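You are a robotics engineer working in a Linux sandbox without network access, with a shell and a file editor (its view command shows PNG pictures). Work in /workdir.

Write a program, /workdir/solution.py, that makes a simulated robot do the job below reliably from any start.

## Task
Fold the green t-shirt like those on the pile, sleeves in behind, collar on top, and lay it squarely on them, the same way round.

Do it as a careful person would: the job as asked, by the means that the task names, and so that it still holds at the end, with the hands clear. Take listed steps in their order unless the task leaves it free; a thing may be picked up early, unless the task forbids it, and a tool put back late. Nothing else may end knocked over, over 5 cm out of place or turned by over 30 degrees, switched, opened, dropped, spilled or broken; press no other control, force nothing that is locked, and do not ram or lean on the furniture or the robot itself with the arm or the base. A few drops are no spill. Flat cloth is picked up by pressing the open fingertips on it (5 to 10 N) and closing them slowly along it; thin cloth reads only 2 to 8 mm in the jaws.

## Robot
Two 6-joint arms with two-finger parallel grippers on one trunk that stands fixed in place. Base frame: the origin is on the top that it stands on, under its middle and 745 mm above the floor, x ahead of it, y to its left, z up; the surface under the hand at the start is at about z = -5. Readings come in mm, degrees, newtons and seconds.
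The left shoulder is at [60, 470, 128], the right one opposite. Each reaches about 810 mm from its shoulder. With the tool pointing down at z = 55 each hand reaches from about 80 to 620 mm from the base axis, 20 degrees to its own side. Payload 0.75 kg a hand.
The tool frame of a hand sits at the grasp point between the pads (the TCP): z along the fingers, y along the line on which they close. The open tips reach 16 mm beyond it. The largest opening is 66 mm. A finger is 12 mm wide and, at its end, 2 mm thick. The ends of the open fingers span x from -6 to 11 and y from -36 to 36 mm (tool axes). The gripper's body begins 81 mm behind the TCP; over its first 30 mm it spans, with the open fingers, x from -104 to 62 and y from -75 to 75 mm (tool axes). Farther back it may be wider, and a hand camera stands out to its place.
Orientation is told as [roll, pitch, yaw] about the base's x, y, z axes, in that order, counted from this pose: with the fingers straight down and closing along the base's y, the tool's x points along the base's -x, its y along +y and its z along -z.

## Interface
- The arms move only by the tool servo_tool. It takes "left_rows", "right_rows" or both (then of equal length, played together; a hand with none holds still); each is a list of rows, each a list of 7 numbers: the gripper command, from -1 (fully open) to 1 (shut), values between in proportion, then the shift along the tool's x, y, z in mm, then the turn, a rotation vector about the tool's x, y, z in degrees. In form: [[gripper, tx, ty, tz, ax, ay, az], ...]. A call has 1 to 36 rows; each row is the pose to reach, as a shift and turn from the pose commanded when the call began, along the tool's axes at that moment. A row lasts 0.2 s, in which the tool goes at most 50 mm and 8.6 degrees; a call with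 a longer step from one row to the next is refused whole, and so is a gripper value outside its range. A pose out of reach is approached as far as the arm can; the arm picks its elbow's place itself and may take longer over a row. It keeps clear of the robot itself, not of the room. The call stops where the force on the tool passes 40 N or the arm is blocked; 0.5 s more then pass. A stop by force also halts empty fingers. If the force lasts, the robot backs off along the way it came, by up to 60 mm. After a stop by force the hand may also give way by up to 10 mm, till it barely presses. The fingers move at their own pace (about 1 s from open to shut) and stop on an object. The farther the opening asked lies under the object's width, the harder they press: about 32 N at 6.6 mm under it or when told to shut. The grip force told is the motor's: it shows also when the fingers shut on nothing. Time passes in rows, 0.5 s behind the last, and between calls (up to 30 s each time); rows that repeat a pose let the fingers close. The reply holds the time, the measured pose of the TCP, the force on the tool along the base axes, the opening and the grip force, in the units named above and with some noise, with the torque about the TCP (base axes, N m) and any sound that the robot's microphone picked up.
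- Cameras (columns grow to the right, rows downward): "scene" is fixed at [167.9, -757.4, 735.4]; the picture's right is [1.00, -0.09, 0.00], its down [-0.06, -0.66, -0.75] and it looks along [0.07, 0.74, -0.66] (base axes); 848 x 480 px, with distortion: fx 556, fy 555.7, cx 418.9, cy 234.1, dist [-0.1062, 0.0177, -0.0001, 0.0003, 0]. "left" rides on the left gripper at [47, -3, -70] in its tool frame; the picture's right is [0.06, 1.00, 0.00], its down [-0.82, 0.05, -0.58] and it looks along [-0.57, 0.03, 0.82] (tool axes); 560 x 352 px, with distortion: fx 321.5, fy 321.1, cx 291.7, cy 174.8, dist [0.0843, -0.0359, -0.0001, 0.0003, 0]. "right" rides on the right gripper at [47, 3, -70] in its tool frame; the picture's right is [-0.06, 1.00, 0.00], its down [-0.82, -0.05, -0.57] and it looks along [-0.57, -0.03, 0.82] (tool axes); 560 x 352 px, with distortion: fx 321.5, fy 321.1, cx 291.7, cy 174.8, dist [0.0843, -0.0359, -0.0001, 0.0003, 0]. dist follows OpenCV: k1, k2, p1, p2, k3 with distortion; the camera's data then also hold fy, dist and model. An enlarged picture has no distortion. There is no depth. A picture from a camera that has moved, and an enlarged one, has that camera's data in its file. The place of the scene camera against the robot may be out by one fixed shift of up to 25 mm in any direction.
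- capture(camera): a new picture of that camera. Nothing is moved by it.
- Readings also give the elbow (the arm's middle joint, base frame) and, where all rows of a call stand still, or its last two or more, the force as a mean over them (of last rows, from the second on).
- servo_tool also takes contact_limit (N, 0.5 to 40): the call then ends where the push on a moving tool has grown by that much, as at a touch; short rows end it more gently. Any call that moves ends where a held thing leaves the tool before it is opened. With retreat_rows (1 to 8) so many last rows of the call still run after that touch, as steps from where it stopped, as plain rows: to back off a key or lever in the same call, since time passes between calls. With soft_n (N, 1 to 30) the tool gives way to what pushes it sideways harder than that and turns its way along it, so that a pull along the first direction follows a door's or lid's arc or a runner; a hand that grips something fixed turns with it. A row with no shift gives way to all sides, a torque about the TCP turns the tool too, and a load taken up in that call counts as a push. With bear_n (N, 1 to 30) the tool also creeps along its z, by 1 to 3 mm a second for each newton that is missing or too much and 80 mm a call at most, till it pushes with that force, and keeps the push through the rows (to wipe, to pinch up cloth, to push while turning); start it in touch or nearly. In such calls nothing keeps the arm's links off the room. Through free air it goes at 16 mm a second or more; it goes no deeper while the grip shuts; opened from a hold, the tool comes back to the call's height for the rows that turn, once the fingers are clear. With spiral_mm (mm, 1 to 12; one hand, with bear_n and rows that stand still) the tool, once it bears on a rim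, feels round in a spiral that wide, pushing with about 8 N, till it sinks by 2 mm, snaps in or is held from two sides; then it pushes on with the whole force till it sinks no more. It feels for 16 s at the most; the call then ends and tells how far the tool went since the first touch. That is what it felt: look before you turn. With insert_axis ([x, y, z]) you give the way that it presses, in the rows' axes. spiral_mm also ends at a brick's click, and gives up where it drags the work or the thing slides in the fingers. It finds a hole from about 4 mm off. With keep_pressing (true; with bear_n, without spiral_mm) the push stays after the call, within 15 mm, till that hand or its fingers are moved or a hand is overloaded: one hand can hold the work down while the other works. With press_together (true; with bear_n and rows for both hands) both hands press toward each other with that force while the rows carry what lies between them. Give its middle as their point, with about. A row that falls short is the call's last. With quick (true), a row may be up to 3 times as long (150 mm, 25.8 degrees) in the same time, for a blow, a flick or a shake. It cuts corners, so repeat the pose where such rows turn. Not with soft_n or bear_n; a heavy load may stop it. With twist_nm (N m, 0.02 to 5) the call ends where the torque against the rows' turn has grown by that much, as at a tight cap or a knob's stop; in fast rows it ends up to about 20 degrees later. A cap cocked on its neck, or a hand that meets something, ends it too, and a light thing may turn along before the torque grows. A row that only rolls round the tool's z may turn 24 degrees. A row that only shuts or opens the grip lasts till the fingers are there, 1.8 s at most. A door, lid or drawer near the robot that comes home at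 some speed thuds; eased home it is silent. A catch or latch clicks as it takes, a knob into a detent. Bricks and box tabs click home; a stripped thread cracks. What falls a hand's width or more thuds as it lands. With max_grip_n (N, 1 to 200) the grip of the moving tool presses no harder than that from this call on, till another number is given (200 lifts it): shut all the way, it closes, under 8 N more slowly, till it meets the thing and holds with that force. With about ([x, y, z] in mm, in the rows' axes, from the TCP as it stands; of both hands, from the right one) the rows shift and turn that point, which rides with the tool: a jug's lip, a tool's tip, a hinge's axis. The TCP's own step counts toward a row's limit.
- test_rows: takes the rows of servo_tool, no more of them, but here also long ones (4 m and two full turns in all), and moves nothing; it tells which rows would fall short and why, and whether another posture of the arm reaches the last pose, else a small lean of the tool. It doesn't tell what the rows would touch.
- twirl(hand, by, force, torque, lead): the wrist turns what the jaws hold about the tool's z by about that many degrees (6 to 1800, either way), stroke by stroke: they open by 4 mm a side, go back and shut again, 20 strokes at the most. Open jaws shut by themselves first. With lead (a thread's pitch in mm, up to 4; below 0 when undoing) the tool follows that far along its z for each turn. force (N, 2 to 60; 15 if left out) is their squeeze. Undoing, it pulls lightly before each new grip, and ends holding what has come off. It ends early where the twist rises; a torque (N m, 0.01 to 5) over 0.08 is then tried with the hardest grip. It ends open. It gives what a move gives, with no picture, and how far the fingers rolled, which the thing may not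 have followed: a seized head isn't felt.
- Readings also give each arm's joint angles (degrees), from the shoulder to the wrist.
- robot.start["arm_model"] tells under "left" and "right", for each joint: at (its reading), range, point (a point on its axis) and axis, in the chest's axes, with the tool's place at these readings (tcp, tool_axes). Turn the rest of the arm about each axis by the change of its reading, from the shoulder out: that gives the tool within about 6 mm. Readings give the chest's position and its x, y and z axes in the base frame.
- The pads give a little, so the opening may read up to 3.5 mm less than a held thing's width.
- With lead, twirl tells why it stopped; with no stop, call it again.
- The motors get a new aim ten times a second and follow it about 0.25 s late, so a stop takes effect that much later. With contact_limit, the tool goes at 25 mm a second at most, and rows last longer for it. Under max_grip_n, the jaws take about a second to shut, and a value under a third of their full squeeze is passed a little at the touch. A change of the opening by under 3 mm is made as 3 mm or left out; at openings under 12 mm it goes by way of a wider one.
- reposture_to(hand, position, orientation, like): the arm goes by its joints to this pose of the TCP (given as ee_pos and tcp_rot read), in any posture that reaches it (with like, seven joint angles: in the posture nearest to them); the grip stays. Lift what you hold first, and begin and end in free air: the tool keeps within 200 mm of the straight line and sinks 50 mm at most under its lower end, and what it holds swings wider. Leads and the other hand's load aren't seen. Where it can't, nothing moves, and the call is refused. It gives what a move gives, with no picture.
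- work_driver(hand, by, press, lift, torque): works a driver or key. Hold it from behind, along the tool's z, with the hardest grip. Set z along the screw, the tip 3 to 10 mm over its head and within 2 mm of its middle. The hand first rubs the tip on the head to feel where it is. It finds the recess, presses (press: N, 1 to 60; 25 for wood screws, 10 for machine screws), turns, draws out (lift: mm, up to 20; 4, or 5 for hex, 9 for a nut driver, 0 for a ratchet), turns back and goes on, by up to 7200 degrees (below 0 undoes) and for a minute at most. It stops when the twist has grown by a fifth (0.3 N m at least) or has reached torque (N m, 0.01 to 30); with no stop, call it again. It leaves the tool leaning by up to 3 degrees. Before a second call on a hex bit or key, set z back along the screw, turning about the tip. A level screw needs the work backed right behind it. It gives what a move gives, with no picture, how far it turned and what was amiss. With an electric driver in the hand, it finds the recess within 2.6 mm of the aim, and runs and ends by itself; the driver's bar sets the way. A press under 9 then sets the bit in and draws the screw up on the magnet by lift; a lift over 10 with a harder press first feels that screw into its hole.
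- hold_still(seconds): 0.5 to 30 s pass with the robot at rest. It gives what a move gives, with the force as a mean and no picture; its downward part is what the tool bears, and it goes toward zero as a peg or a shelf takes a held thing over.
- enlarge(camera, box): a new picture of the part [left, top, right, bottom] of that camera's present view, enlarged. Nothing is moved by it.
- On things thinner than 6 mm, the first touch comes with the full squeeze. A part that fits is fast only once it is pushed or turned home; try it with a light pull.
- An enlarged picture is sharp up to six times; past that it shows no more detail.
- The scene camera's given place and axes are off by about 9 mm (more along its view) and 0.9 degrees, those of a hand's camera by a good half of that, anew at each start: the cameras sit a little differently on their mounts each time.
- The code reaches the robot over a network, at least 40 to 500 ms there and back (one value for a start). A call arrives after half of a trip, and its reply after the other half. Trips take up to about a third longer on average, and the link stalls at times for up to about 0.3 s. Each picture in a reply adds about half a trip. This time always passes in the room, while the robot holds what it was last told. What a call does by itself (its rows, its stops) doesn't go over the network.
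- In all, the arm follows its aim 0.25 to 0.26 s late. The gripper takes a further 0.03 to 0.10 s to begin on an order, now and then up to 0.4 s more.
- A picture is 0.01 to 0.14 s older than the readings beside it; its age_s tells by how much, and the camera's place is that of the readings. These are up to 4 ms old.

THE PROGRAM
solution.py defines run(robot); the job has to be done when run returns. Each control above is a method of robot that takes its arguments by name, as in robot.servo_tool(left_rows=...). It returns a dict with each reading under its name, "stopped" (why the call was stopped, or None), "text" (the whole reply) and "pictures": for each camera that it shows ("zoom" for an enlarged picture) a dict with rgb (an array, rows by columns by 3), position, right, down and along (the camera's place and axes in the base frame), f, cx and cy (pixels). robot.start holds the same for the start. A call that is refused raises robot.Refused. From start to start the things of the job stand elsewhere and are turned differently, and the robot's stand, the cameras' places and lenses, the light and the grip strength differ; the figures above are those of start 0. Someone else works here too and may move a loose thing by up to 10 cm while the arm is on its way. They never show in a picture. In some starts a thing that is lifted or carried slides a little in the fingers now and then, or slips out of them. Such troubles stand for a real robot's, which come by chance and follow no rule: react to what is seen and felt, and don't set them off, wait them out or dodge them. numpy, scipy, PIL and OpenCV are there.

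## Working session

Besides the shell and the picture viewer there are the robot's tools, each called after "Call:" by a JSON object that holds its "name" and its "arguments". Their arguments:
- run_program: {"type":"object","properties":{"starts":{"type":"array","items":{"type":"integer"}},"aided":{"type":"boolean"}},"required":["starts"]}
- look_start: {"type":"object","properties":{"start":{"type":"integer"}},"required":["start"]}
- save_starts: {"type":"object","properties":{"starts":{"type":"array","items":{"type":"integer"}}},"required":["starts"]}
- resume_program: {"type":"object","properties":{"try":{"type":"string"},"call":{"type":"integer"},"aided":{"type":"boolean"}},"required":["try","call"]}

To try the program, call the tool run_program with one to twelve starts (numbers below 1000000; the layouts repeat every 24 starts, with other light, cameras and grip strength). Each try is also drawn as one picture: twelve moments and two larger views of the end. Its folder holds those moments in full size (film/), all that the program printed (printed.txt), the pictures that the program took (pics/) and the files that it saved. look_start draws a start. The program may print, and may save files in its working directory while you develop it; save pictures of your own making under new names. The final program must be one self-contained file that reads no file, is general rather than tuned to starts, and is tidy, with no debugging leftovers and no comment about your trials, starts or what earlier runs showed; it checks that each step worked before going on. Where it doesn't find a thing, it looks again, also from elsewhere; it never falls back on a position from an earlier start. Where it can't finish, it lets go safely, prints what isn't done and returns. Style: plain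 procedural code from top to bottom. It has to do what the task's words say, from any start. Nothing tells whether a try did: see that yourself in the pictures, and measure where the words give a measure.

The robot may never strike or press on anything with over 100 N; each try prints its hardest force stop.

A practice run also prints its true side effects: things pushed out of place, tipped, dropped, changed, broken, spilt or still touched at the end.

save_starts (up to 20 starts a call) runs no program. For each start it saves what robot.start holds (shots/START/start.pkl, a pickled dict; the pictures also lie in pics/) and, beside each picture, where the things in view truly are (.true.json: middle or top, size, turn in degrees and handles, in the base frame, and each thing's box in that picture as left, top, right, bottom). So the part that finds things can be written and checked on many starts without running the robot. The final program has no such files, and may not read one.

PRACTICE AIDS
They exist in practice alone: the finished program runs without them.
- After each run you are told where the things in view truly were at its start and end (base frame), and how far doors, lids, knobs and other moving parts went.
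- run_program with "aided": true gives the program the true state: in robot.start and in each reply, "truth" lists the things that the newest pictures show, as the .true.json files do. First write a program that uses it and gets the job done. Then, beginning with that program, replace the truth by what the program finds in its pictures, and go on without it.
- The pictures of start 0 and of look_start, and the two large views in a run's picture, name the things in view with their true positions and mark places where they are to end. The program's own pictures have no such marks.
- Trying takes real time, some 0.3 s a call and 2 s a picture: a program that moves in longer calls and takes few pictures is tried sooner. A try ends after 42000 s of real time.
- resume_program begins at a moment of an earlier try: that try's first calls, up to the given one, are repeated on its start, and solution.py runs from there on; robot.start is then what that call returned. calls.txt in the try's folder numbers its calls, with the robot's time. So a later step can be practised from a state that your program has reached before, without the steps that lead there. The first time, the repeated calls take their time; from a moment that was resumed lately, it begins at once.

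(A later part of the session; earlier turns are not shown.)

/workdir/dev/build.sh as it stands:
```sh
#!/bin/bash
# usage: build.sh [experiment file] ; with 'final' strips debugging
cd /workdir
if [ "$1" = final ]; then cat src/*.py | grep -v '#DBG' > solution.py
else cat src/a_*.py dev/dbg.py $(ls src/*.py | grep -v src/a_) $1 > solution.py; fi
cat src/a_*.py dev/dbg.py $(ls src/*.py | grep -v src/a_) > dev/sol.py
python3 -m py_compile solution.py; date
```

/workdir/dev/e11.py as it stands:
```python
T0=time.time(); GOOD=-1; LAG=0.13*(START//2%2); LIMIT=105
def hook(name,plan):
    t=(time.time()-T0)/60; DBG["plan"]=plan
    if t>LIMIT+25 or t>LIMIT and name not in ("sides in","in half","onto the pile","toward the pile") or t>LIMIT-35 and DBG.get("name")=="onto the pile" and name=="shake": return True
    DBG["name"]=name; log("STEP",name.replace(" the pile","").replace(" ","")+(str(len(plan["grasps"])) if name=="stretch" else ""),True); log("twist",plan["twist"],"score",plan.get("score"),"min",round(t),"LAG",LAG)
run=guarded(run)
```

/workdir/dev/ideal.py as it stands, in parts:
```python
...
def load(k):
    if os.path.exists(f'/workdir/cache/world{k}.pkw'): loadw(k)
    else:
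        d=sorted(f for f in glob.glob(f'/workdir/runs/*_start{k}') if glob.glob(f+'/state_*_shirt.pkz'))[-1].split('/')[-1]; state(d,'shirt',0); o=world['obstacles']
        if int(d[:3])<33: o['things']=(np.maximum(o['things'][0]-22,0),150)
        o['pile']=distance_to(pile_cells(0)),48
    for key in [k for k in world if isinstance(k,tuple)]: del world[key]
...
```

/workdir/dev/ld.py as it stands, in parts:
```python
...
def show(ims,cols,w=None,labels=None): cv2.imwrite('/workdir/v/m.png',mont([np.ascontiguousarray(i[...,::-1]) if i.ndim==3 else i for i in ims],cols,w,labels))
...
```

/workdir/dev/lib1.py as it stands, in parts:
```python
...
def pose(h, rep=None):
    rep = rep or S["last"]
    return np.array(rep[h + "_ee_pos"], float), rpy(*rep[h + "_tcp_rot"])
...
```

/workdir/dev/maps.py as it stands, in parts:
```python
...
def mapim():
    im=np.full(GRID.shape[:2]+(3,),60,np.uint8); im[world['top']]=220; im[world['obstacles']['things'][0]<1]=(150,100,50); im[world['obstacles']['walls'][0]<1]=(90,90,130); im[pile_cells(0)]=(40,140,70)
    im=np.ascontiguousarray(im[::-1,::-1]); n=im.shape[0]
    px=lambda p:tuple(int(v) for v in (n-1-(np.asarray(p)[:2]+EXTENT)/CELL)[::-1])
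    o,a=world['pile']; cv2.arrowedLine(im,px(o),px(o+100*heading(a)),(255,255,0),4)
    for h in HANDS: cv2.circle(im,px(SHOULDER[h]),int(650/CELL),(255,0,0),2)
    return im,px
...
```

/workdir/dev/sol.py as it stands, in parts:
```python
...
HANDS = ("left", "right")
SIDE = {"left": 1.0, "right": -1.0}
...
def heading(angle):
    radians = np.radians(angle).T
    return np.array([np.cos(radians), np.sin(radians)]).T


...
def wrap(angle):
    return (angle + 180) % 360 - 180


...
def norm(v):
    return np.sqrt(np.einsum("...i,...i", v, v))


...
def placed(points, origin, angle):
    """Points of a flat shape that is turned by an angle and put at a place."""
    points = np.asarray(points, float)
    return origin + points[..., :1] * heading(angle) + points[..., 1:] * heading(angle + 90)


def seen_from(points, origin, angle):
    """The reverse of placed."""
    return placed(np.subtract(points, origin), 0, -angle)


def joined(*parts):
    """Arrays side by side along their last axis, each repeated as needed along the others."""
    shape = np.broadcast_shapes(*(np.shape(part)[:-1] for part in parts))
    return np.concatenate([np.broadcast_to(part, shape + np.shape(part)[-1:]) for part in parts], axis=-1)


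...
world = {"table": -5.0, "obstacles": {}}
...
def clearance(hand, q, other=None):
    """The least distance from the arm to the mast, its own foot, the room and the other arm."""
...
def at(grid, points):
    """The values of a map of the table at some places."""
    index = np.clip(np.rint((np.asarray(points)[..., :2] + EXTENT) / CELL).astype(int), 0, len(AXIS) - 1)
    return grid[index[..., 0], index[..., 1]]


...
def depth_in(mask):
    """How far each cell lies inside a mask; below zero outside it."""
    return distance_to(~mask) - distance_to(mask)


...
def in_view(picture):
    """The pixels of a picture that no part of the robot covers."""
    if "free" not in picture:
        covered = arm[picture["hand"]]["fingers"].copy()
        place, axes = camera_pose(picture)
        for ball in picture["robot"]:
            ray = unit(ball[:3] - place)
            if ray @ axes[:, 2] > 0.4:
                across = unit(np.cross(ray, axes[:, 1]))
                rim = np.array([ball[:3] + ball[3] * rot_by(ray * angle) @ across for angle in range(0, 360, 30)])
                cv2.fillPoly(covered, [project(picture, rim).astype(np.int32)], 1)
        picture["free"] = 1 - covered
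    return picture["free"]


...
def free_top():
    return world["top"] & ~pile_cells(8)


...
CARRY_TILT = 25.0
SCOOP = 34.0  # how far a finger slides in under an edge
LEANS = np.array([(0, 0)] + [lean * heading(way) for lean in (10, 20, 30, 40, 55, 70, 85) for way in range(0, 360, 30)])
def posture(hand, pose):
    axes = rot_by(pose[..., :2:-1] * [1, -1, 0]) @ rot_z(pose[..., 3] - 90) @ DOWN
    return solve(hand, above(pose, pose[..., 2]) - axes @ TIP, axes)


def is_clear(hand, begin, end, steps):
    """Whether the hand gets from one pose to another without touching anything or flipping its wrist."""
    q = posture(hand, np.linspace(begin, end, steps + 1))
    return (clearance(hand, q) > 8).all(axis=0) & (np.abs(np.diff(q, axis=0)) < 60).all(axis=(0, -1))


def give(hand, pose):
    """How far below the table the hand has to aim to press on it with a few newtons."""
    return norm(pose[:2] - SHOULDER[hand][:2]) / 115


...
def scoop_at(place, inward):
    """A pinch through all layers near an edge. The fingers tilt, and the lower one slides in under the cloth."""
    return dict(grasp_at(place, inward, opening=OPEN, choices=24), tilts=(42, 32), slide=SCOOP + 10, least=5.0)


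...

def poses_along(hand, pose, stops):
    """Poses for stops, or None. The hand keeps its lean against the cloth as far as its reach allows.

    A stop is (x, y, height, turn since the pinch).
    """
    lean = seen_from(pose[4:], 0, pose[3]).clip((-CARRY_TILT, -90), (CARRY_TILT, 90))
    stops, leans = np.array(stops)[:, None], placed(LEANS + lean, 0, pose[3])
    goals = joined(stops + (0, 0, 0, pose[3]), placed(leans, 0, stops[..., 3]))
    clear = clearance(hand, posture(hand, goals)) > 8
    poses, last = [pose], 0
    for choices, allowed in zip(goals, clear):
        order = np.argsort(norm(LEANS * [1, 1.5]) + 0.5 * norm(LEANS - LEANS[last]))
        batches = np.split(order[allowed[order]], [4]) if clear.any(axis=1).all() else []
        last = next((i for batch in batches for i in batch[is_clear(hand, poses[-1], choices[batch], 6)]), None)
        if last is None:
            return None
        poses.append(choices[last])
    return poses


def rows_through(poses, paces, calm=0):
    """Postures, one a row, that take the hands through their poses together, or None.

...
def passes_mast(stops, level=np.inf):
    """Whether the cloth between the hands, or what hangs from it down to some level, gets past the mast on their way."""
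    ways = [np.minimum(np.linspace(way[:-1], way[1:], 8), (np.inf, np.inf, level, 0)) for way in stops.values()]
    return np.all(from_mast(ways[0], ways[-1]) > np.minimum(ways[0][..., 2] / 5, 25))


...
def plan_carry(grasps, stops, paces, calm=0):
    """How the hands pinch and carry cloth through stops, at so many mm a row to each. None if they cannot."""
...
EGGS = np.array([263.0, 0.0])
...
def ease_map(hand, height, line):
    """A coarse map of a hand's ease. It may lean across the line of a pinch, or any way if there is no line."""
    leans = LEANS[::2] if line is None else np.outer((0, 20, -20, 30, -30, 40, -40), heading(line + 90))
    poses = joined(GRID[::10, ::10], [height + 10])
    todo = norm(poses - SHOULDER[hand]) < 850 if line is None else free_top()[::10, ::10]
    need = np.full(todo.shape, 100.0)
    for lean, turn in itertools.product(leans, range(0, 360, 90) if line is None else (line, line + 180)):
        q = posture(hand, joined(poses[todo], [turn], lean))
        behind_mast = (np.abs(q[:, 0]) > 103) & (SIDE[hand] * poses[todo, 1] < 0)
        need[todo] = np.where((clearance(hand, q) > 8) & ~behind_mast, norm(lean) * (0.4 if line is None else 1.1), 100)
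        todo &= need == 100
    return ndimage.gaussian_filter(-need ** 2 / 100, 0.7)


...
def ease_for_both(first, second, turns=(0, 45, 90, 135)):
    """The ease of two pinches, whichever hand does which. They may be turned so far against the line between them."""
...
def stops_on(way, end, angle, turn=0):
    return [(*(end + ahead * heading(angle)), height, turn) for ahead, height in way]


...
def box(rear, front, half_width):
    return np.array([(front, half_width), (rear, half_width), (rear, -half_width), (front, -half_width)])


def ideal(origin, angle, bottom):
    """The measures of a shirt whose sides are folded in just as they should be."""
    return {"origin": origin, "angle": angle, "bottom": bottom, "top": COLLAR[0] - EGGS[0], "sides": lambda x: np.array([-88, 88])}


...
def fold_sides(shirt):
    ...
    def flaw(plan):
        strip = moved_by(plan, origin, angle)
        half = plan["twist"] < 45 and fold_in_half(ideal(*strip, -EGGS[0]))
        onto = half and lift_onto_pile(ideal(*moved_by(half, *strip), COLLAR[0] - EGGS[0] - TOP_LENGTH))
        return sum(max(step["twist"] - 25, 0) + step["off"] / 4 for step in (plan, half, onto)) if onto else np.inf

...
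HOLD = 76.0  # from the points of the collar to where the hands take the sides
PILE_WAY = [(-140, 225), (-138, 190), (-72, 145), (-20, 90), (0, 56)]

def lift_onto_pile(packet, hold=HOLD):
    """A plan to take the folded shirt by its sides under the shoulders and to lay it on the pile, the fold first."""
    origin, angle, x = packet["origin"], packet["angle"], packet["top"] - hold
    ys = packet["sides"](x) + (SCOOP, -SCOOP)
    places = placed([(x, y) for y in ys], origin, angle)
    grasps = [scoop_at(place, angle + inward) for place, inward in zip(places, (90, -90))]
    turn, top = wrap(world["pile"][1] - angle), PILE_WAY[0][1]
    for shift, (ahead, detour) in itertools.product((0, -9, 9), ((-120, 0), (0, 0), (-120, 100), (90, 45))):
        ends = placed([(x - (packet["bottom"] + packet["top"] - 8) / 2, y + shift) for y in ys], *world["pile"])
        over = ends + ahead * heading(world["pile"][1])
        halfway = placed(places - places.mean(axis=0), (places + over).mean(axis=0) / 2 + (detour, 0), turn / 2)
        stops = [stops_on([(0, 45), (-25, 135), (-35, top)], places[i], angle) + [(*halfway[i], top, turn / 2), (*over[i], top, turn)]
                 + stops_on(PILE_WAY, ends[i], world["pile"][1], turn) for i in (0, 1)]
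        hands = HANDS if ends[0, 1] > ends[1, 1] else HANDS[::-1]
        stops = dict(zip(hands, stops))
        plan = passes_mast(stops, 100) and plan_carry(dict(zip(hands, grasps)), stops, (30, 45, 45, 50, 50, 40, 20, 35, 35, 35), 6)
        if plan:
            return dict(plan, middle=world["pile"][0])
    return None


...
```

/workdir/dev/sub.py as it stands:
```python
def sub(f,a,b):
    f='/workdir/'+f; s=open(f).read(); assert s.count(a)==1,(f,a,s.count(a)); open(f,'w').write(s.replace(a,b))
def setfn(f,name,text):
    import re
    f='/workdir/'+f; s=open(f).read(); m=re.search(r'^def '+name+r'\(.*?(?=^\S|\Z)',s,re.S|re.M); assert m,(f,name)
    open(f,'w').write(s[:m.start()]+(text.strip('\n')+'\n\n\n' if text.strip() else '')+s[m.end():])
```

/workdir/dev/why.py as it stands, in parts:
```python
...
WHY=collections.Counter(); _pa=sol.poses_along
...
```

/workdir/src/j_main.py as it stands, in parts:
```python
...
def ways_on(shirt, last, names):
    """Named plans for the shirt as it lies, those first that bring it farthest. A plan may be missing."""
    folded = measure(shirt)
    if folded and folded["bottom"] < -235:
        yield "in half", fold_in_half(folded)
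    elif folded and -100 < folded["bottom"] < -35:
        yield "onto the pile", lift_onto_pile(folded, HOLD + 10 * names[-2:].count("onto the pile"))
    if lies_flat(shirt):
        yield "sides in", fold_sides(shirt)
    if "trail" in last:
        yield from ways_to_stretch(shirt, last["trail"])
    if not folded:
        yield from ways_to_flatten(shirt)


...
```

```bash
cd /workdir; cat dev/rev.py dev/why.py | cut -c1-260; cat src/b_arm.py
```

```text
__name__='x'; exec(open('/workdir/dev/maps.py').read())
def loadw(k):
    s=pickle.load(gzip.open(f'/workdir/cache/world{k}.pkw'))
    for h in HANDS: arm[h].update(s['arm'][h])
    world.update(s['world'])
# exec after ld.py: counts why plan_carry fails
import collections
WHY=collections.Counter(); _pa=sol.poses_along
def _wrap(n,key):
    f=getattr(sol,n)
    def g(*a,**k):
        r=f(*a,**k)
        if not r: WHY[key(*a)]+=1
        return r
    setattr(sol,n,g)
def _stop(h,pose,stops):
    st=np.array(stops)[:,None]; c=(clearance(h,posture(h,joined(st+(0,0,0,pose[3]),placed(placed(LEANS,pose[4:],pose[3]),0,st[...,3]))))>8).any(1); return h[0]+(str(c.argmin()) if not c.all() else _leg(h,pose,stops))
_wrap('passes_mast',lambda *a:'mast'); _wrap('poses_along',_stop if os.environ.get('WHY') else lambda h,*a:h[0]); _wrap('arms_apart',lambda *a:'arms'); _wrap('pinch_poses',lambda h,g:h[0]+'pinch'); _wrap('plan_carry',lambda *a:'all')
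def _leg(h,pose,stops):
    n=0
    while n<len(stops) and _pa(h,pose,stops[:n+1]): n+=1
    a=_pa(h,pose,stops[:n])[-1] if n else pose; st=np.array(stops[n]); g=joined(st+(0,0,0,pose[3]),placed(placed(LEANS,pose[4:],pose[3]),0,st[3])); g=g[clearance(h,posture(h,g))>8][0]
    J=sol.JOINT_RANGE; sol.JOINT_RANGE=np.array([[-999,999]]*6); q=posture(h,np.linspace(a,g,7)); sol.JOINT_RANGE=J
    bad=[f'q{j+1}{"<" if (q[:,j]<J[j,0]).any() else ">"}' for j in range(6) if (q[:,j]!=q[:,j].clip(*J[j])).any()]+[f'q{j+1}jump' for j in range(6) if np.abs(np.diff(q[:,j])).max()>60]
    return f'{n}:'+(bad[0].replace('q6<','q6').replace('q6>','q6').replace('q6jump','q6') if bad else 'hit')
# ---------------------------------------------------------------- arm model

SHOULDER = {hand: np.array([60.0, 470.0 * SIDE[hand], 128.0]) for hand in HANDS}
UPPER_ARM, ELBOW_BEND, FOREARM, TOOL_LENGTH = 305.94, 11.31, 300.0, 199.7
JOINT_RANGE = np.array([[-168, 168], [-98, 66], [24, 168], [-165, 165], [12, 119], [-166, 166]], float)
DOWN = np.diag([-1.0, 1.0, -1.0])
TUCKED = np.array([0.0, -45.0, 120.0, 0.0, 95.0, 0.0])
OPEN, SHUT = 66.0, 0.0
# Balls (x, y, z, radius) that cover the hand, in tool axes, and the robot's mast.
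HAND_BALLS = np.array([[0, 0, -150, 34], [-88, 0, -122, 36], [41, 0, -95, 24], [0, 52, -92, 32], [0, -52, -92, 32],
                       [0, 36, -50, 29], [0, -36, -50, 29], [2, 33, 0, 12], [2, -33, 0, 12]], float)
MAST_BALLS = np.array([[0, 0, 32, 54], [-170, 0, 630, 35], [-110, 0, 675, 75]]
                      + [[4 - 164 * t, 0, 90 + 490 * t, 23] for t in np.linspace(0, 1, 24)])
# What is calibrated for each arm, and how far off each figure is likely to be.
JOINTS, LENS_TURN, LENS_SHIFT, FOOT_TURN, FOOT_SHIFT, FOCUS = (
    slice(0, 6), slice(6, 9), slice(9, 12), slice(12, 15), slice(15, 18), 18)
SPREAD = np.array([1, .2, .4, 2.5, 2, 2.2, .3, .3, .3, 5, 5, 5, .2, .2, .01, 2, 2, 2, .004])

arm = {hand: {"fix": np.zeros(len(SPREAD)), "opening": OPEN, "touch": 3.5, "gains": np.ones(3)} for hand in HANDS}
world = {"table": -5.0, "obstacles": {}}
link = {}


def reading(hand, name):
    return np.array(link["reply"][f"{hand}_{name}"], float)


def read_joints(hand):
    mirror = -SIDE[hand]
    return np.delete(reading(hand, "joint angles"), 2) * [mirror, 1, 1, mirror, 1, mirror]


def true_joints(hand):
    return read_joints(hand) + arm[hand]["fix"][JOINTS]


def chain(q):
    """Elbow, wrist, TCP and tool axes of an ideal arm, from its shoulder."""
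    swing = rot_z(q[..., 0])
    elbow = (swing @ rot_y(q[..., 1] + ELBOW_BEND))[..., 2] * UPPER_ARM
    forearm = swing @ rot_y(q[..., 1] + q[..., 2])
    wrist = elbow + forearm[..., 2] * FOREARM
    axes = forearm @ rot_z(q[..., 3]) @ rot_y(q[..., 4]) @ rot_z(q[..., 5])
    return elbow, wrist, wrist + axes[..., 2] * TOOL_LENGTH, axes


def tool_pose(hand, q, fix=None):
    fix = arm[hand]["fix"] if fix is None else fix
    foot = rot_by(fix[FOOT_TURN])
    tcp, axes = chain(q)[2:]
    return SHOULDER[hand] + fix[FOOT_SHIFT] + tcp @ foot.T, foot @ axes


def solve(hand, tcp, axes):
    """The joint angles that put the tool at a pose; not a number where it is out of reach."""
    fix = arm[hand]["fix"]
    foot = rot_by(fix[FOOT_TURN])
    wrist = (tcp - axes[..., 2] * TOOL_LENGTH - SHOULDER[hand] - fix[FOOT_SHIFT]) @ foot
    cos = np.clip((norm(wrist) ** 2 - UPPER_ARM ** 2 - FOREARM ** 2) / (2 * UPPER_ARM * FOREARM), -1, 1)
    swing, bend = bearing(wrist), np.degrees(np.arccos(cos))
    lift = np.degrees(np.arccos(wrist[..., 2] / norm(wrist))) - bearing(FOREARM * heading(bend) + (UPPER_ARM, 0))
    rest = inverse(foot @ rot_z(swing) @ rot_y(lift + bend)) @ axes
    q = np.stack([swing, lift - ELBOW_BEND, bend + ELBOW_BEND, bearing(rest[..., 2]),
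                  np.degrees(np.arccos(rest[..., 2, 2].clip(-1, 1))), -bearing(-rest[..., 2, :])], axis=-1)
    return np.where(np.all(q == q.clip(*JOINT_RANGE.T), axis=-1, keepdims=True), q, np.nan)


def arm_balls(hand, q):
    """Balls that cover an arm: two for its foot, six for the upper arm, seven for the forearm, then the hand."""
    *points, axes = chain(q)
    elbow, wrist, tcp = (point[..., None, :] for point in points)
    t = np.linspace(0, 1, 7)[:, None]
    middles = np.concatenate([0 * tcp + [[0, 0, -100], [-148, 0, -85]], elbow * t[:-1], elbow + (wrist - elbow) * t,
                              tcp + HAND_BALLS[:, :3] @ inverse(axes)], axis=-2)
    radii = np.r_[117, 76, 55, 35, 35, 35, 35, 45, 55, 45, 32, 32, 38, 38, 36, HAND_BALLS[:, 3]]
    return joined(middles + SHOULDER[hand], radii[:, None])


def gap(a, b):
    """The least distance between two sets of balls."""
    squares = (norm(a[..., :3]) ** 2)[..., None] + (norm(b[..., :3]) ** 2)[..., None, :] - 2 * a[..., :3] @ inverse(b[..., :3])
    return ((np.sqrt(squares + 1e-6) - b[..., None, :, 3]).min(axis=-1) - a[..., 3]).min(axis=-1)


def clearance(hand, q, other=None):
    """The least distance from the arm to the mast, its own foot, the room and the other arm."""
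    least, reached = np.full(q.shape[:-1], -np.inf), np.isfinite(q[..., 0])
    balls = arm_balls(hand, q[reached])
    moving = balls[:, 4:]
    height, radii = moving[..., 2] - world["table"], moving[..., 3]
    misread = SHOULDER[hand][1] * np.radians(arm[hand]["fix"][0]) / 2
    mast = MAST_BALLS + (misread, 0, 0, abs(misread))  # also where it seems to be by the arm's readings
    gaps = [gap(moving, mast), gap(balls[:, 14:], balls[:, :6]), (height - radii)[:, :-4].min(axis=1)]
    if other is not None:
        gaps.append(gap(moving, arm_balls(OTHER[hand], other)))
    for distance, top in world["obstacles"].values():
        room = np.hypot(at(distance, moving), np.maximum(height - top, 0)) - radii
        gaps.append((room if top > 60 else room[:, :-4]).min(axis=1))
    least[reached] = np.min(gaps, axis=0)
    return least
```

```bash
cd /workdir; export OMP_NUM_THREADS=1; cat > dev/t_onto.py <<'E'
# t_onto.py worlds : where can a packet lie for the transfer to be plannable
import sys; A=sys.argv[1:]; sys.argv=sys.argv[:1]
exec(open('/workdir/dev/ideal.py').read())
ims=[]
for k in eval(A[0]+','):
    load(k); im,px=mapim(); R=np.random.default_rng(0); n=ok=0; WHY.clear(); t=time.time(); room=depth_in(free_top())
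    while n<int(A[1]):
        c=R.uniform((-600,-500),(600,500)); a=R.uniform(-180,180)
        if at(room,placed(box(-115,115,95),c,a)).min()<10: continue
        if ease_for_both(*(placed([(40,y)],c,a) for y in (-60,60)),[0])[0]<-40: continue
        n+=1; p=sol.lift_onto_pile(sol.ideal(c-47*heading(a),a,-66)); ok+=bool(p)
        cv2.arrowedLine(im,px(c),px(c+50*heading(a)),(0,150,0) if p else (255,0,0),2,tipLength=.3)
    print(k,np.round(world['pile'][0]),round(world['pile'][1]),ok,n,round(time.time()-t),dict(WHY.most_common(9)))
    cv2.arrowedLine(im,px(world['pile'][0]),px(world['pile'][0]+90*heading(world['pile'][1])),(0,0,255),3)
    ims.append((im[140:740,150:750],str(k)))
show([i[0] for i in ims],4,400,[i[1] for i in ims])
E
WHY=1 timeout 550 python3 dev/t_onto.py 25,47,12,18 50
```

```text
25 [  45. -215.] -34 27 50 33 {'all': 234, 'rpinch': 210, 'l4:q6': 50, 'mast': 45, 'l6:q6': 27, 'lpinch': 24, 'r4:q6': 23, 'r9:q6': 22, 'arms': 15}
47 [ -48. -231.] 26 0 50 277 {'l5:hit': 1357, 'l4:hit': 1108, 'l4:q6': 744, 'l4:q5<': 470, 'all': 469, 'l5:q6': 281, 'l4:q4<': 280, 'rpinch': 205, 'mast': 140}
12 [-56. 210.] 220 9 50 34 {'mast': 376, 'l4:q6': 214, 'all': 130, 'lpinch': 100, 'l4:q4jump': 39, 'rpinch': 30, 'r3:q6': 23, 'r8:hit': 21, 'r4:q6': 18}
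18 [-39. 152.] 191 0 50 51 {'r8': 1040, 'r9': 460, 'mast': 382, 'all': 225, 'lpinch': 129, 'l4:q6': 129, 'r10': 18, 'l4:q5<': 12, 'rpinch': 12}
```

View /workdir/v/m.png

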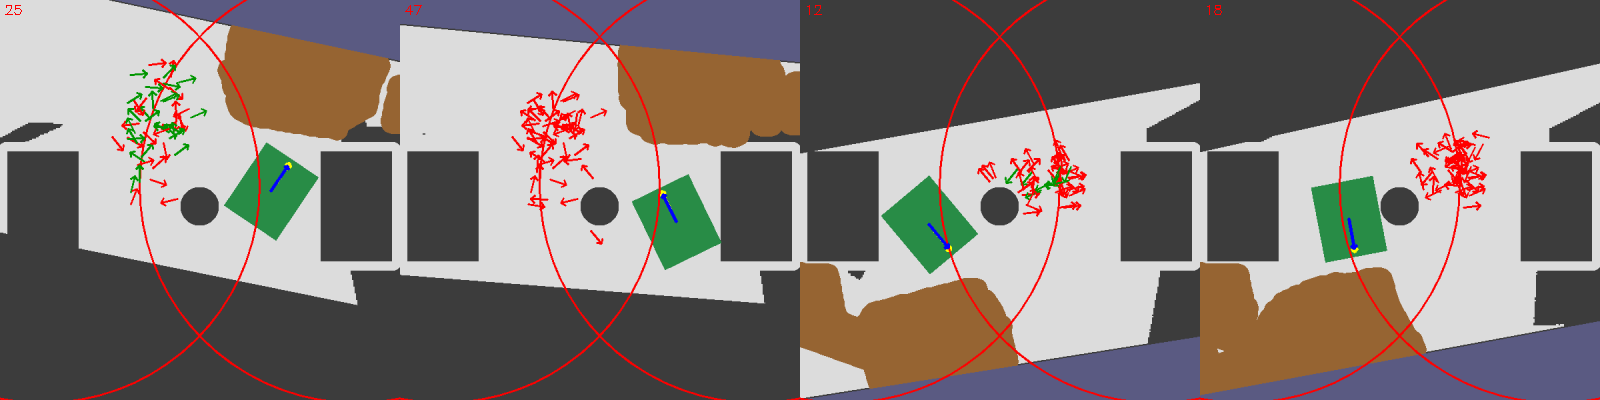

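```bash
cd /workdir; export OMP_NUM_THREADS=1; cp -r src dev/src_041pre; cat > /tmp/ed.py <<'E'
exec(open('/workdir/dev/sub.py').read())
setfn('f_carry','poses_along','''def poses_along(hand, pose, stops):
    """Poses for stops, or None. The hand keeps its lean against the cloth as far as its reach allows.

    A stop is (x, y, height, turn since the pinch).
    """
    lean = seen_from(pose[4:], 0, pose[3]).clip((-CARRY_TILT, -90), (CARRY_TILT, 90))
    stops, leans = np.array(stops)[:, None], placed(LEANS + lean, 0, pose[3])
    goals = joined(stops + (0, 0, 0, pose[3]), placed(leans, 0, stops[..., 3]))
    q = posture(hand, goals)
    costs = np.where((clearance(hand, q) > 8) & ~behind_mast(hand, goals, q), norm(LEANS * [1, 1.5]), np.inf)
    for i in reversed(range(len(stops) - 1)) if np.isfinite(costs.min(axis=1)).all() else ():
        flips = np.abs(q[i, :, None, 3::2] - q[i + 1, :, 3::2]).max(axis=-1) > 190
        costs[i] += np.where(flips, np.inf, LEAN_CHANGE + costs[i + 1]).min(axis=1)
    poses, last = [pose], 0
    for choices, cost in zip(goals, costs + costs.min(axis=1).max()):
        batches = np.split(np.argsort(cost + LEAN_CHANGE[last])[:np.isfinite(cost).sum()], [4])
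        last = next((i for batch in batches if len(batch) for i in batch[is_clear(hand, poses[-1], choices[batch], 6)]), None)
        if last is None:
            return None
        poses.append(choices[last])
    return poses
''')
sub('f_carry','''def give(hand''','''def behind_mast(hand, pose, q):
    return (np.abs(q[..., 0]) > 103) & (SIDE[hand] * pose[..., 1] < 0)


def give(hand''')
sub('f_carry','''range(0, 360, 30)])
''','''range(0, 360, 30)])
LEAN_CHANGE = np.polyval((0.01, 0.3, 0), norm(LEANS[:, None] - LEANS))  # what it costs to go from one to another
''')
sub('h_spread','''        behind_mast = (np.abs(q[:, 0]) > 103) & (SIDE[hand] * poses[todo, 1] < 0)
        need[todo] = np.where((clearance(hand, q) > 8) & ~behind_mast, norm(lean) * (0.4 if line is None else 1.1), 100)''','''        clear = (clearance(hand, q) > 8) & ~behind_mast(hand, poses[todo], q)
        need[todo] = np.where(clear, norm(lean) * (0.4 if line is None else 1.1), 100)''')
setfn('i_fold','lift_onto_pile','''def lift_onto_pile(packet, hold=HOLD):
    """A plan to take the folded shirt by its sides under the shoulders and to lay it on the pile, the fold first."""
    origin, angle, x = packet["origin"], packet["angle"], packet["top"] - hold
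    ys = packet["sides"](x) + (SCOOP, -SCOOP)
    places = placed([(x, y) for y in ys], origin, angle)
    hands = HANDS if heading(world["pile"][1])[0] > 0 else HANDS[::-1]
    grasps = {hand: scoop_at(place, angle + inward) for hand, place, inward in zip(hands, places, (-90, 90)[::-1])}
    return None
''')
E
sed -i '/^setfn(.i_fold.,.lift_onto_pile/,$d' /tmp/ed.py; cat dev/sub.py; cat >> /tmp/ed.py <<'E'
setfn('i_fold','lift_onto_pile','''def lift_onto_pile(packet, hold=HOLD):
    """A plan to take the folded shirt by its sides under the shoulders and to lay it on the pile, the fold first."""
    origin, angle, x = packet["origin"], packet["angle"], packet["top"] - hold
    ys = packet["sides"](x) + (SCOOP, -SCOOP)
    places = placed([(x, y) for y in ys], origin, angle)
    hands = HANDS[::-1] if heading(world["pile"][1])[0] > 0 else HANDS
    grasps = {hand: scoop_at(place, angle + inward) for hand, place, inward in zip(hands, places, (90, -90))}
    turn, (back, top), shares = wrap(world["pile"][1] - angle), PILE_WAY[0], np.array([0.25, 0.5, 0.75, 1])
    for shift, detour in itertools.product((0, -9, 9), (0, 70, 140)):
        ends = placed([(x - (packet["bottom"] + packet["top"] - 8) / 2, y + shift) for y in ys], *world["pile"])
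        over = ends.mean(axis=0) + (back + 15) * heading(world["pile"][1])
        middles = np.linspace(places.mean(axis=0), over, 5)[1:] + np.outer(4 * shares * (1 - shares), (detour, 0))
        swung = placed((places - places.mean(axis=0))[:, None], middles, shares * turn)
        stops = {hand: stops_on([(0, 45), (-25, 135), (-35, top)], places[i], angle)
                 + [(*point, top, share * turn) for point, share in zip(swung[i], shares)]
                 + stops_on(PILE_WAY, ends[i], world["pile"][1], turn) for i, hand in enumerate(hands)}
        plan = passes_mast(stops, 100) and plan_carry(grasps, stops, (30, 45, 45, 60, 60, 60, 60, 40, 20, 35, 35, 35), 8)
        if plan:
            return dict(plan, middle=world["pile"][0])
    return None
''')
E
python3 /tmp/ed.py && dev/build.sh dev/e11.py && WHY=1 timeout 550 python3 dev/t_onto.py 25,47,12 30
```

```text
def sub(f,a,b):
    f='/workdir/'+f; s=open(f).read(); assert s.count(a)==1,(f,a,s.count(a)); open(f,'w').write(s.replace(a,b))
def setfn(f,name,text):
    import re
    f='/workdir/'+f; s=open(f).read(); m=re.search(r'^def '+name+r'\(.*?(?=^\S|\Z)',s,re.S|re.M); assert m,(f,name)
    open(f,'w').write(s[:m.start()]+(text.strip('\n')+'\n\n\n' if text.strip() else '')+s[m.end():])Traceback (most recent call last):
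  File "/tmp/ed.py", line 2, in <module>
    setfn('f_carry','poses_along','''def poses_along(hand, pose, stops):
    ~~~~~^^^^^^^^^^^^^^^^^^^^^^^^^^^^^^^^^^^^^^^^^^^^^^^^^^^^^^^^^^^^^^^
        """Poses for stops, or None. The hand keeps its lean against the cloth as far as its reach allows.
        ^^^^^^^^^^^^^^^^^^^^^^^^^^^^^^^^^^^^^^^^^^^^^^^^^^^^^^^^^^^^^^^^^^^^^^^^^^^^^^^^^^^^^^^^^^^^^^^^^^
    ...<18 lines>...
        return poses
        ^^^^^^^^^^^^
    ''')
    ^^^^
  File "<string>", line 5, in setfn
FileNotFoundError: [Errno 2] No such file or directory: '/workdir/f_carry'
```

```bash
cd /workdir; export OMP_NUM_THREADS=1; sed -i "s#f='/workdir/'+f;#f='/workdir/'+(f if '/' in f else 'src/'+f+'.py');#" dev/sub.py; python3 /tmp/ed.py && dev/build.sh dev/e11.py && WHY=1 timeout 550 python3 dev/t_onto.py 25,47,12 30
```

```text
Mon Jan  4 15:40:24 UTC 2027
25 [  45. -215.] -34 16 30 42 {'all': 108, 'rpinch': 90, 'r11:q6': 28, 'l6:q6': 27, 'mast': 19, 'l8:q6': 18, 'lpinch': 18, 'arms': 14, 'l6:q5<': 10}
47 [ -48. -231.] 26 0 30 188 {'l6:hit': 840, 'l5:q6': 387, 'all': 213, 'l5:q5<': 202, 'l7:hit': 194, 'l6:q6': 151, 'rpinch': 93, 'l5:hit': 63, 'mast': 57}
12 [-56. 210.] 220 4 30 26 {'all': 160, 'lpinch': 139, 'mast': 78, 'l5:q6': 66, 'rpinch': 18, 'l6:q6': 17, 'r10:hit': 12, 'r11:hit': 11, 'r5:q6': 10}
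```

```bash
cd /workdir; export OMP_NUM_THREADS=1; cat > /tmp/t.py <<'E'
import sys; sys.argv=sys.argv[:1]
exec(open('/workdir/dev/ideal.py').read())
load(47); np.set_printoptions(suppress=True,linewidth=200)
P=world['pile']
for flip in (0,180):
  for ahead,h in ((-140,225),(-100,225),(-60,225),(-138,190),(-72,145),(0,56)):
    xy=placed((38+ahead,60),*P); line=P[1]-90+flip
    L=placed(LEANS+(0,-25),0,P[1]); g=joined(np.r_[xy,h,line],L); q=posture('left',g); c=clearance('left',q); ok=(c>8)&~sol.behind_mast('left',g,q)
    print(flip,ahead,h,xy.round(),ok.sum(),[(tuple(LEANS[i].round().astype(int).tolist()),q[i,[0,3,4,5]].round().astype(int).tolist()) for i in np.flatnonzero(ok)[:3]])
for k in [3,12,15,18]+list(range(24,48)):
    try: load(k); print(k,world['pile'][0].round(),round(world['pile'][1]),end='; ')
    except Exception as e: pass
E
timeout 300 python3 /tmp/t.py
```

```text
0 -140 225 [-165. -222.] 0 []
0 -100 225 [-130. -204.] 1 [((-70, 0), [-95, -77, 39, 106])]
0 -60 225 [ -94. -187.] 4 [((-40, 0), [-98, -22, 54, 62]), ((-55, 0), [-94, -49, 42, 84]), ((-70, 0), [-91, -81, 42, 112])]
0 -138 190 [-164. -221.] 0 []
0 -72 145 [-104. -192.] 1 [((-70, 0), [-92, -94, 40, 128])]
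0 0 56 [ -40. -160.] 4 [((-26, 15), [-93, -20, 61, 67]), ((-35, 20), [-90, -32, 63, 75]), ((-48, 27), [-85, -49, 69, 83])]
180 -140 225 [-165. -222.] 0 []
180 -100 225 [-130. -204.] 1 [((-70, 0), [-95, -78, 39, -73])]
180 -60 225 [ -94. -187.] 4 [((-40, 0), [-97, -23, 54, -117]), ((-55, 0), [-94, -50, 42, -94]), ((-70, 0), [-91, -82, 42, -67])]
180 -138 190 [-164. -221.] 0 []
180 -72 145 [-104. -192.] 1 [((-70, 0), [-92, -94, 41, -51])]
180 0 56 [ -40. -160.] 3 [((-26, 15), [-93, -20, 60, -112]), ((-35, 20), [-90, -33, 62, -104]), ((-48, 27), [-85, -49, 68, -96])]
3 [ 42. 217.] 204; 12 [-56. 210.] 220; 15 [ 51. 197.] 202; 18 [-39. 152.] 191; 25 [  45. -215.] -34; 26 [  92. -241.] -5; 27 [ 40. 221.] 203; 28 [ 197. -207.] 1; 29 [ 174. -216.] -9; 30 [  27. -197.] -29; 31 [ 173. -177.] 7; 32 [  99. -196.] 18; 33 [ 167. -208.] 3; 34 [ 116. -152.] 9; 35 [ 136. -205.] 7; 36 [-53. 212.] 220; 37 [ 125. -261.] -18; 38 [ 224. -210.] -7; 39 [ 106. -212.] 22; 40 [  41. -196.] 22; 41 [ 195. -168.] -7; 42 [ 206. -171.] 11; 43 [  57. -233.] 20; 44 [ -18. -205.] 15; 45 [ 167. -159.] 7; 46 [  76. -254.] -5; 47 [ -48. -231.] 26; 
```

```bash
cd /workdir; export OMP_NUM_THREADS=1; cat > /tmp/ed.py <<'E'
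exec(open('/workdir/dev/sub.py').read())
sub('j_main','''        yield "onto the pile", lift_onto_pile(folded, HOLD + 10 * names[-2:].count("onto the pile"))''','''        for change in (0, 12, -10):
            yield "onto the pile", lift_onto_pile(folded, HOLD + change + 10 * names[-2:].count("onto the pile"))''')
sub('i_fold','''def ideal(origin, angle, bottom):''','''def ideal(origin, angle, bottom, width=200):''')
sub('i_fold','''lambda x: np.array([-88, 88])}''','''lambda x: np.array([-0.5, 0.5]) * width}''')
sub('i_fold','''ideal(*strip, -EGGS[0]))''','''ideal(*strip, -EGGS[0], 175))''')
E
python3 /tmp/ed.py; grep -n "worn_out" src/j_main.py; dev/build.sh dev/e11.py; time timeout 500 python3 dev/ideal.py 25,3,40,46,38,41 "range(1)" | cut -c1-330
```

```text
23:        worn_out = name == last.get("name") != "trail" or names[-3:] == [name] * 3
24:        if plan and not worn_out:
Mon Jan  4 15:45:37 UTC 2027
3 shake(55,0,3s) stretch2(20,-3,3s) again(0,-6,4s) shoulders(55,-59,2s) sides(30,-62,17s) in(30,0,0s) onto(40,0,1s)
25 shake(40,0,3s) stretch2(40,62,3s) again(40,68,9s) shoulders(55,-5,6s) sides(40,-66,10s) in(55,0,0s) onto(20,0,1s)
40 shake(40,0,4s) stretch2(20,45,3s) again(55,53,14s) shoulders(30,48,11s) sides(30,29,5s) in(30,0,0s) onto(85,0,1s)
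46 shake(85,0,4s) stretch2(0,84,3s) again(40,75,6s) shoulders(30,75,22s) sides(20,58,18s) in(10,0,1s) onto(20,0,1s)
41 shake(55,0,4s) stretch2(10,72,3s) again(55,65,3s) shoulders(30,62,2s) sides(30,56,5s) in(20,0,1s) onto(0,0,1s)
38 shake(55,0,4s) stretch2(40,67,3s) again(30,61,12s) shoulders(55,13,8s) sides(40,13,6s) in(40,0,0s) onto(10,0,1s)
real	1m48.313s
user	3m30.625s
sys	0m0.891s
```

```bash
cd /workdir; export OMP_NUM_THREADS=1; cd /tmp/mk; timeout 300 python3 /workdir/dev/mock.py 018_start2 130,90,0 "GOOD=99" | grep -v '^  #' | tail -4 | cut -c1-200; cd /workdir; rm -rf dev/src_041pre; cp -r src dev/src_041
```

```text
RESULT True
CHECK [-18.   10.9  22.3  -3.7] [ 4.7  3.1 -1.2 -0.1] [-62.   -0.2] -1
The shirt is folded and lies on the pile.
real 21.129175662994385 sim 136.29999999999998
```

Call:
{"name": "run_program", "arguments": {"starts": [48,49,51,54,56,58,59,60,62,64,65,70], "aided": true}}

```text
start 48: the program ran to its end; ended at 705 s after 365 calls; force stops 0; side effects: none; picture: runs/041_start48/film.png
truly, at the start (base frame, mm): green t-shirt middle [154.0, 87.0, 19.0], its own corners (two of the hem, then the upper outer ends) [[99.0, 80.0, 0.0], [159.0, 91.0, -1.0], [166.0, 18.0, -2.0], [148.0, 210.0, -1.0]], the middle of its top edge [208.0, 106.0, -1.0], 22% lying open; washing basket middle [514.0, -386.0, 62.0], turned -88.0 degrees; folded green t-shirt middle [165.0, -178.0, 28.0], turned -108.0 degrees; folded green t-shirt middle [160.0, -185.0, 7.0], turned -111.0 degrees
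truly, at the end (base frame, mm): green t-shirt middle [161.0, -176.0, 56.0], its own corners (two of the hem, then the upper outer ends) [[217.0, -142.0, 40.0], [183.0, -231.0, 40.0], [221.0, -129.0, 59.0], [193.0, -193.0, 49.0]], the middle of its top edge [268.0, -207.0, 40.0], 27% lying open; folded green t-shirt middle [165.0, -178.0, 28.0], turned -108.0 degrees; folded green t-shirt middle [160.0, -185.0, 7.0], turned -111.0 degrees; washing basket middle [514.0, -386.0, 62.0], turned -88.0 degrees
Not done: cut off.

start 49: the program ran to its end; ended at 933 s after 448 calls; force stops 0; side effects: none; picture: runs/041_start49/film.png
truly, at the start (base frame, mm): green t-shirt middle [51.0, 201.0, 16.0], its own corners (two of the hem, then the upper outer ends) [[0.0, 181.0, -3.0], [56.0, 207.0, -4.0], [80.0, 138.0, -5.0], [14.0, 319.0, -4.0]], the middle of its top edge [99.0, 234.0, -4.0], 22% lying open; washing basket middle [351.0, -318.0, 59.0], turned -98.0 degrees; porch cactus middle [611.0, 670.0, 75.0], turned -101.0 degrees
truly, at the end (base frame, mm): green t-shirt middle [184.0, 273.0, 4.0], its own corners (two of the hem, then the upper outer ends) [[331.0, 476.0, 3.0], [243.0, 353.0, -5.0], [-4.0, 156.0, 3.0], [380.0, 193.0, 1.0]], the middle of its top edge [126.0, 133.0, -3.0], 53% lying open; folded green t-shirt middle [45.0, -215.0, 25.0], turned -124.0 degrees; folded green t-shirt middle [39.0, -216.0, 4.0], turned -127.0 degrees; washing basket middle [351.0, -318.0, 59.0], turned -98.0 degrees
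Not done: cut off.

start 51: the program ran to its end; ended at 1080 s after 489 calls; force stops 0; side effects: farm tee is still touched; picture: runs/041_start51/film.png
truly, at the start (base frame, mm): green t-shirt middle [84.0, -240.0, 15.0], its own corners (two of the hem, then the upper outer ends) [[126.0, -204.0, -4.0], [81.0, -247.0, -5.0], [35.0, -189.0, -6.0], [157.0, -339.0, -5.0]], the middle of its top edge [49.0, -286.0, -5.0], 22% lying open
truly, at the end (base frame, mm): green t-shirt middle [147.0, -116.0, -2.0], its own corners (two of the hem, then the upper outer ends) [[333.0, -91.0, -92.0], [210.0, 140.0, 4.0], [21.0, -48.0, -1.0], [205.0, -265.0, -6.0]], the middle of its top edge [11.0, -254.0, -5.0], 77% lying open; folded green t-shirt middle [42.0, 224.0, 24.0], turned 112.0 degrees; folded green t-shirt middle [39.0, 227.0, 3.0], turned 110.0 degrees
Not done: cut off.

start 54: the program ran to its end; ended at 746 s after 355 calls; force stops 0; side effects: none; picture: runs/041_start54/film.png
truly, at the start (base frame, mm): green t-shirt middle [81.0, 222.0, 21.0], its own corners (two of the hem, then the upper outer ends) [[26.0, 214.0, 2.0], [87.0, 227.0, 1.0], [96.0, 154.0, 0.0], [70.0, 345.0, 1.0]], the middle of its top edge [135.0, 243.0, 1.0], 22% lying open; washing basket middle [403.0, -370.0, 64.0], turned -96.0 degrees
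truly, at the end (base frame, mm): green t-shirt middle [256.0, 134.0, 19.0], its own corners (two of the hem, then the upper outer ends) [[147.0, 122.0, 1.0], [151.0, -11.0, 18.0], [285.0, 224.0, 45.0], [330.0, 266.0, 1.0]], the middle of its top edge [333.0, 241.0, 6.0], 36% lying open; folded green t-shirt middle [18.0, -197.0, 30.0], turned -120.0 degrees; folded green t-shirt middle [12.0, -200.0, 9.0], turned -123.0 degrees; washing basket middle [403.0, -370.0, 64.0], turned -96.0 degrees
Not done: cut off.

start 56: the program ran to its end; ended at 922 s after 456 calls; force stops 0; side effects: none; picture: runs/041_start56/film.png
truly, at the start (base frame, mm): green t-shirt middle [125.0, 142.0, 13.0], its own corners (two of the hem, then the upper outer ends) [[71.0, 128.0, -6.0], [130.0, 147.0, -7.0], [145.0, 75.0, -7.0], [103.0, 263.0, -7.0]], the middle of its top edge [176.0, 168.0, -7.0], 22% lying open; washing basket middle [557.0, -241.0, 57.0], turned -75.0 degrees; folded green t-shirt middle [101.0, -200.0, 23.0], turned -72.0 degrees; porch cactus middle [427.0, 772.0, 72.0], turned -79.0 degrees; folded green t-shirt middle [103.0, -203.0, 2.0], turned -75.0 degrees
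truly, at the end (base frame, mm): green t-shirt middle [146.0, 104.0, 9.0], its own corners (two of the hem, then the upper outer ends) [[357.0, 13.0, -7.0], [258.0, 59.0, -7.0], [112.0, 81.0, -7.0], [136.0, 26.0, -7.0]], the middle of its top edge [-44.0, 159.0, -6.0], 34% lying open; folded green t-shirt middle [101.0, -200.0, 23.0], turned -72.0 degrees; folded green t-shirt middle [103.0, -203.0, 2.0], turned -75.0 degrees
Not done: cut off.

start 58: the program ran to its end; ended at 578 s after 280 calls; force stops 0; side effects: none; picture: runs/041_start58/film.png
truly, at the start (base frame, mm): green t-shirt middle [155.0, 143.0, 19.0], its own corners (two of the hem, then the upper outer ends) [[101.0, 130.0, 0.0], [160.0, 148.0, -1.0], [175.0, 76.0, -1.0], [135.0, 265.0, -1.0]], the middle of its top edge [207.0, 168.0, -1.0], 22% lying open; folded green t-shirt middle [117.0, -155.0, 29.0], turned -82.0 degrees; folded green t-shirt middle [117.0, -167.0, 8.0], turned -85.0 degrees; washing basket middle [541.0, -240.0, 63.0], turned -74.0 degrees
truly, at the end (base frame, mm): green t-shirt middle [118.0, -162.0, 58.0], its own corners (two of the hem, then the upper outer ends) [[196.0, -98.0, 40.0], [176.0, -199.0, 40.0], [160.0, -137.0, 55.0], [180.0, -208.0, 63.0]], the middle of its top edge [222.0, -159.0, 41.0], 25% lying open
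Not done: cut off.

start 59: the program ran to its end; ended at 693 s after 336 calls; force stops 0; side effects: none; picture: runs/041_start59/film.png
truly, at the start (base frame, mm): green t-shirt middle [114.0, 163.0, 21.0], its own corners (two of the hem, then the upper outer ends) [[82.0, 118.0, 2.0], [115.0, 170.0, 1.0], [173.0, 125.0, 0.0], [19.0, 241.0, 1.0]], the middle of its top edge [137.0, 216.0, 1.0], 21% lying open; washing basket middle [536.0, -245.0, 64.0], turned -80.0 degrees; folded green t-shirt middle [135.0, -205.0, 30.0], turned -84.0 degrees; folded green t-shirt middle [135.0, -214.0, 9.0], turned -87.0 degrees
truly, at the end (base frame, mm): green t-shirt middle [261.0, 186.0, 7.0], its own corners (two of the hem, then the upper outer ends) [[15.0, 273.0, 2.0], [126.0, 31.0, 11.0], [370.0, 104.0, 8.0], [270.0, 347.0, 8.0]], the middle of its top edge [444.0, 232.0, 4.0], 76% lying open; folded green t-shirt middle [135.0, -205.0, 30.0], turned -84.0 degrees; folded green t-shirt middle [135.0, -214.0, 9.0], turned -87.0 degrees
Not done: cut off.

start 60: the program ran to its end; ended at 586 s after 306 calls; force stops 0; side effects: farm tee on the floor; picture: runs/041_start60/film.png
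truly, at the start (base frame, mm): green t-shirt middle [68.0, -156.0, 13.0], its own corners (two of the hem, then the upper outer ends) [[118.0, -133.0, -5.0], [63.0, -161.0, -7.0], [36.0, -93.0, -7.0], [110.0, -271.0, -7.0]], the middle of its top edge [21.0, -190.0, -7.0], 22% lying open
truly, at the end (base frame, mm): green t-shirt middle [271.0, -70.0, -734.0], its own corners (two of the hem, then the upper outer ends) [[324.0, -272.0, -744.0], [179.0, -192.0, -747.0], [244.0, 105.0, -746.0], [315.0, -46.0, -747.0]], the middle of its top edge [272.0, 80.0, -711.0], 37% lying open; porch cactus middle [-269.0, -812.0, 72.0], turned 100.0 degrees
Not done: the shirt is not to be found within reach on the table.

start 62: the program ran to its end; ended at 653 s after 331 calls; force stops 0; side effects: none; picture: runs/041_start62/film.png
truly, at the start (base frame, mm): green t-shirt middle [111.0, 173.0, 14.0], its own corners (two of the hem, then the upper outer ends) [[57.0, 162.0, -5.0], [116.0, 178.0, -6.0], [129.0, 106.0, -7.0], [95.0, 295.0, -6.0]], the middle of its top edge [164.0, 197.0, -6.0], 22% lying open; washing basket middle [541.0, -214.0, 57.0], turned -75.0 degrees; folded green t-shirt middle [215.0, -211.0, 24.0], turned -98.0 degrees; folded green t-shirt middle [211.0, -217.0, 2.0], turned -101.0 degrees
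truly, at the end (base frame, mm): green t-shirt middle [196.0, -224.0, 52.0], its own corners (two of the hem, then the upper outer ends) [[254.0, -214.0, 36.0], [233.0, -207.0, 43.0], [219.0, -218.0, 43.0], [237.0, -229.0, 46.0]], the middle of its top edge [319.0, -236.0, 36.0], 26% lying open
Not done: cut off.

start 64: the program ran to its end; ended at 841 s after 403 calls; force stops 0; side effects: none; picture: runs/041_start64/film.png
truly, at the start (base frame, mm): green t-shirt middle [49.0, 179.0, 14.0], its own corners (two of the hem, then the upper outer ends) [[-1.0, 155.0, -5.0], [53.0, 185.0, -6.0], [82.0, 117.0, -7.0], [3.0, 293.0, -6.0]], the middle of its top edge [94.0, 215.0, -6.0], 22% lying open; washing basket middle [481.0, -293.0, 57.0], turned -77.0 degrees; porch cactus middle [388.0, 725.0, 73.0], turned -81.0 degrees
truly, at the end (base frame, mm): green t-shirt middle [42.0, -195.0, 52.0], its own corners (two of the hem, then the upper outer ends) [[71.0, -122.0, 36.0], [110.0, -208.0, 35.0], [68.0, -123.0, 59.0], [84.0, -223.0, 47.0]], the middle of its top edge [144.0, -160.0, 37.0], 24% lying open; washing basket middle [481.0, -293.0, 57.0], turned -77.0 degrees; folded green t-shirt middle [37.0, -198.0, 23.0], turned -68.0 degrees; folded green t-shirt middle [39.0, -200.0, 2.0], turned -71.0 degrees
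Not done: cut off.

start 65: the program ran to its end; ended at 710 s after 324 calls; force stops 0; side effects: none; picture: runs/041_start65/film.png
truly, at the start (base frame, mm): green t-shirt middle [101.0, 172.0, 15.0], its own corners (two of the hem, then the upper outer ends) [[56.0, 140.0, -4.0], [103.0, 179.0, -5.0], [145.0, 118.0, -6.0], [35.0, 277.0, -5.0]], the middle of its top edge [139.0, 216.0, -5.0], 22% lying open; washing basket middle [568.0, -300.0, 58.0], turned -81.0 degrees; folded green t-shirt middle [188.0, -169.0, 24.0], turned -97.0 degrees; folded green t-shirt middle [186.0, -179.0, 3.0], turned -100.0 degrees
truly, at the end (base frame, mm): green t-shirt middle [175.0, -172.0, 52.0], its own corners (two of the hem, then the upper outer ends) [[206.0, -134.0, 36.0], [224.0, -220.0, 36.0], [242.0, -136.0, 54.0], [179.0, -188.0, 46.0]], the middle of its top edge [294.0, -173.0, 37.0], 25% lying open
Not done: cut off.

start 70: the program ran to its end; ended at 854 s after 393 calls; force stops 0; side effects: none; picture: runs/041_start70/film.png
truly, at the start (base frame, mm): green t-shirt middle [140.0, 106.0, 16.0], its own corners (two of the hem, then the upper outer ends) [[88.0, 89.0, -3.0], [145.0, 112.0, -4.0], [166.0, 42.0, -5.0], [109.0, 225.0, -4.0]], the middle of its top edge [189.0, 137.0, -4.0], 22% lying open
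truly, at the end (base frame, mm): green t-shirt middle [81.0, -228.0, 53.0], its own corners (two of the hem, then the upper outer ends) [[160.0, -167.0, 35.0], [139.0, -303.0, 37.0], [146.0, -192.0, 57.0], [113.0, -263.0, 47.0]], the middle of its top edge [198.0, -232.0, 35.0], 27% lying open; folded green t-shirt middle [76.0, -252.0, 25.0], turned -95.0 degrees; folded green t-shirt middle [74.0, -263.0, 4.0], turned -98.0 degrees
Not done: cut off.
```

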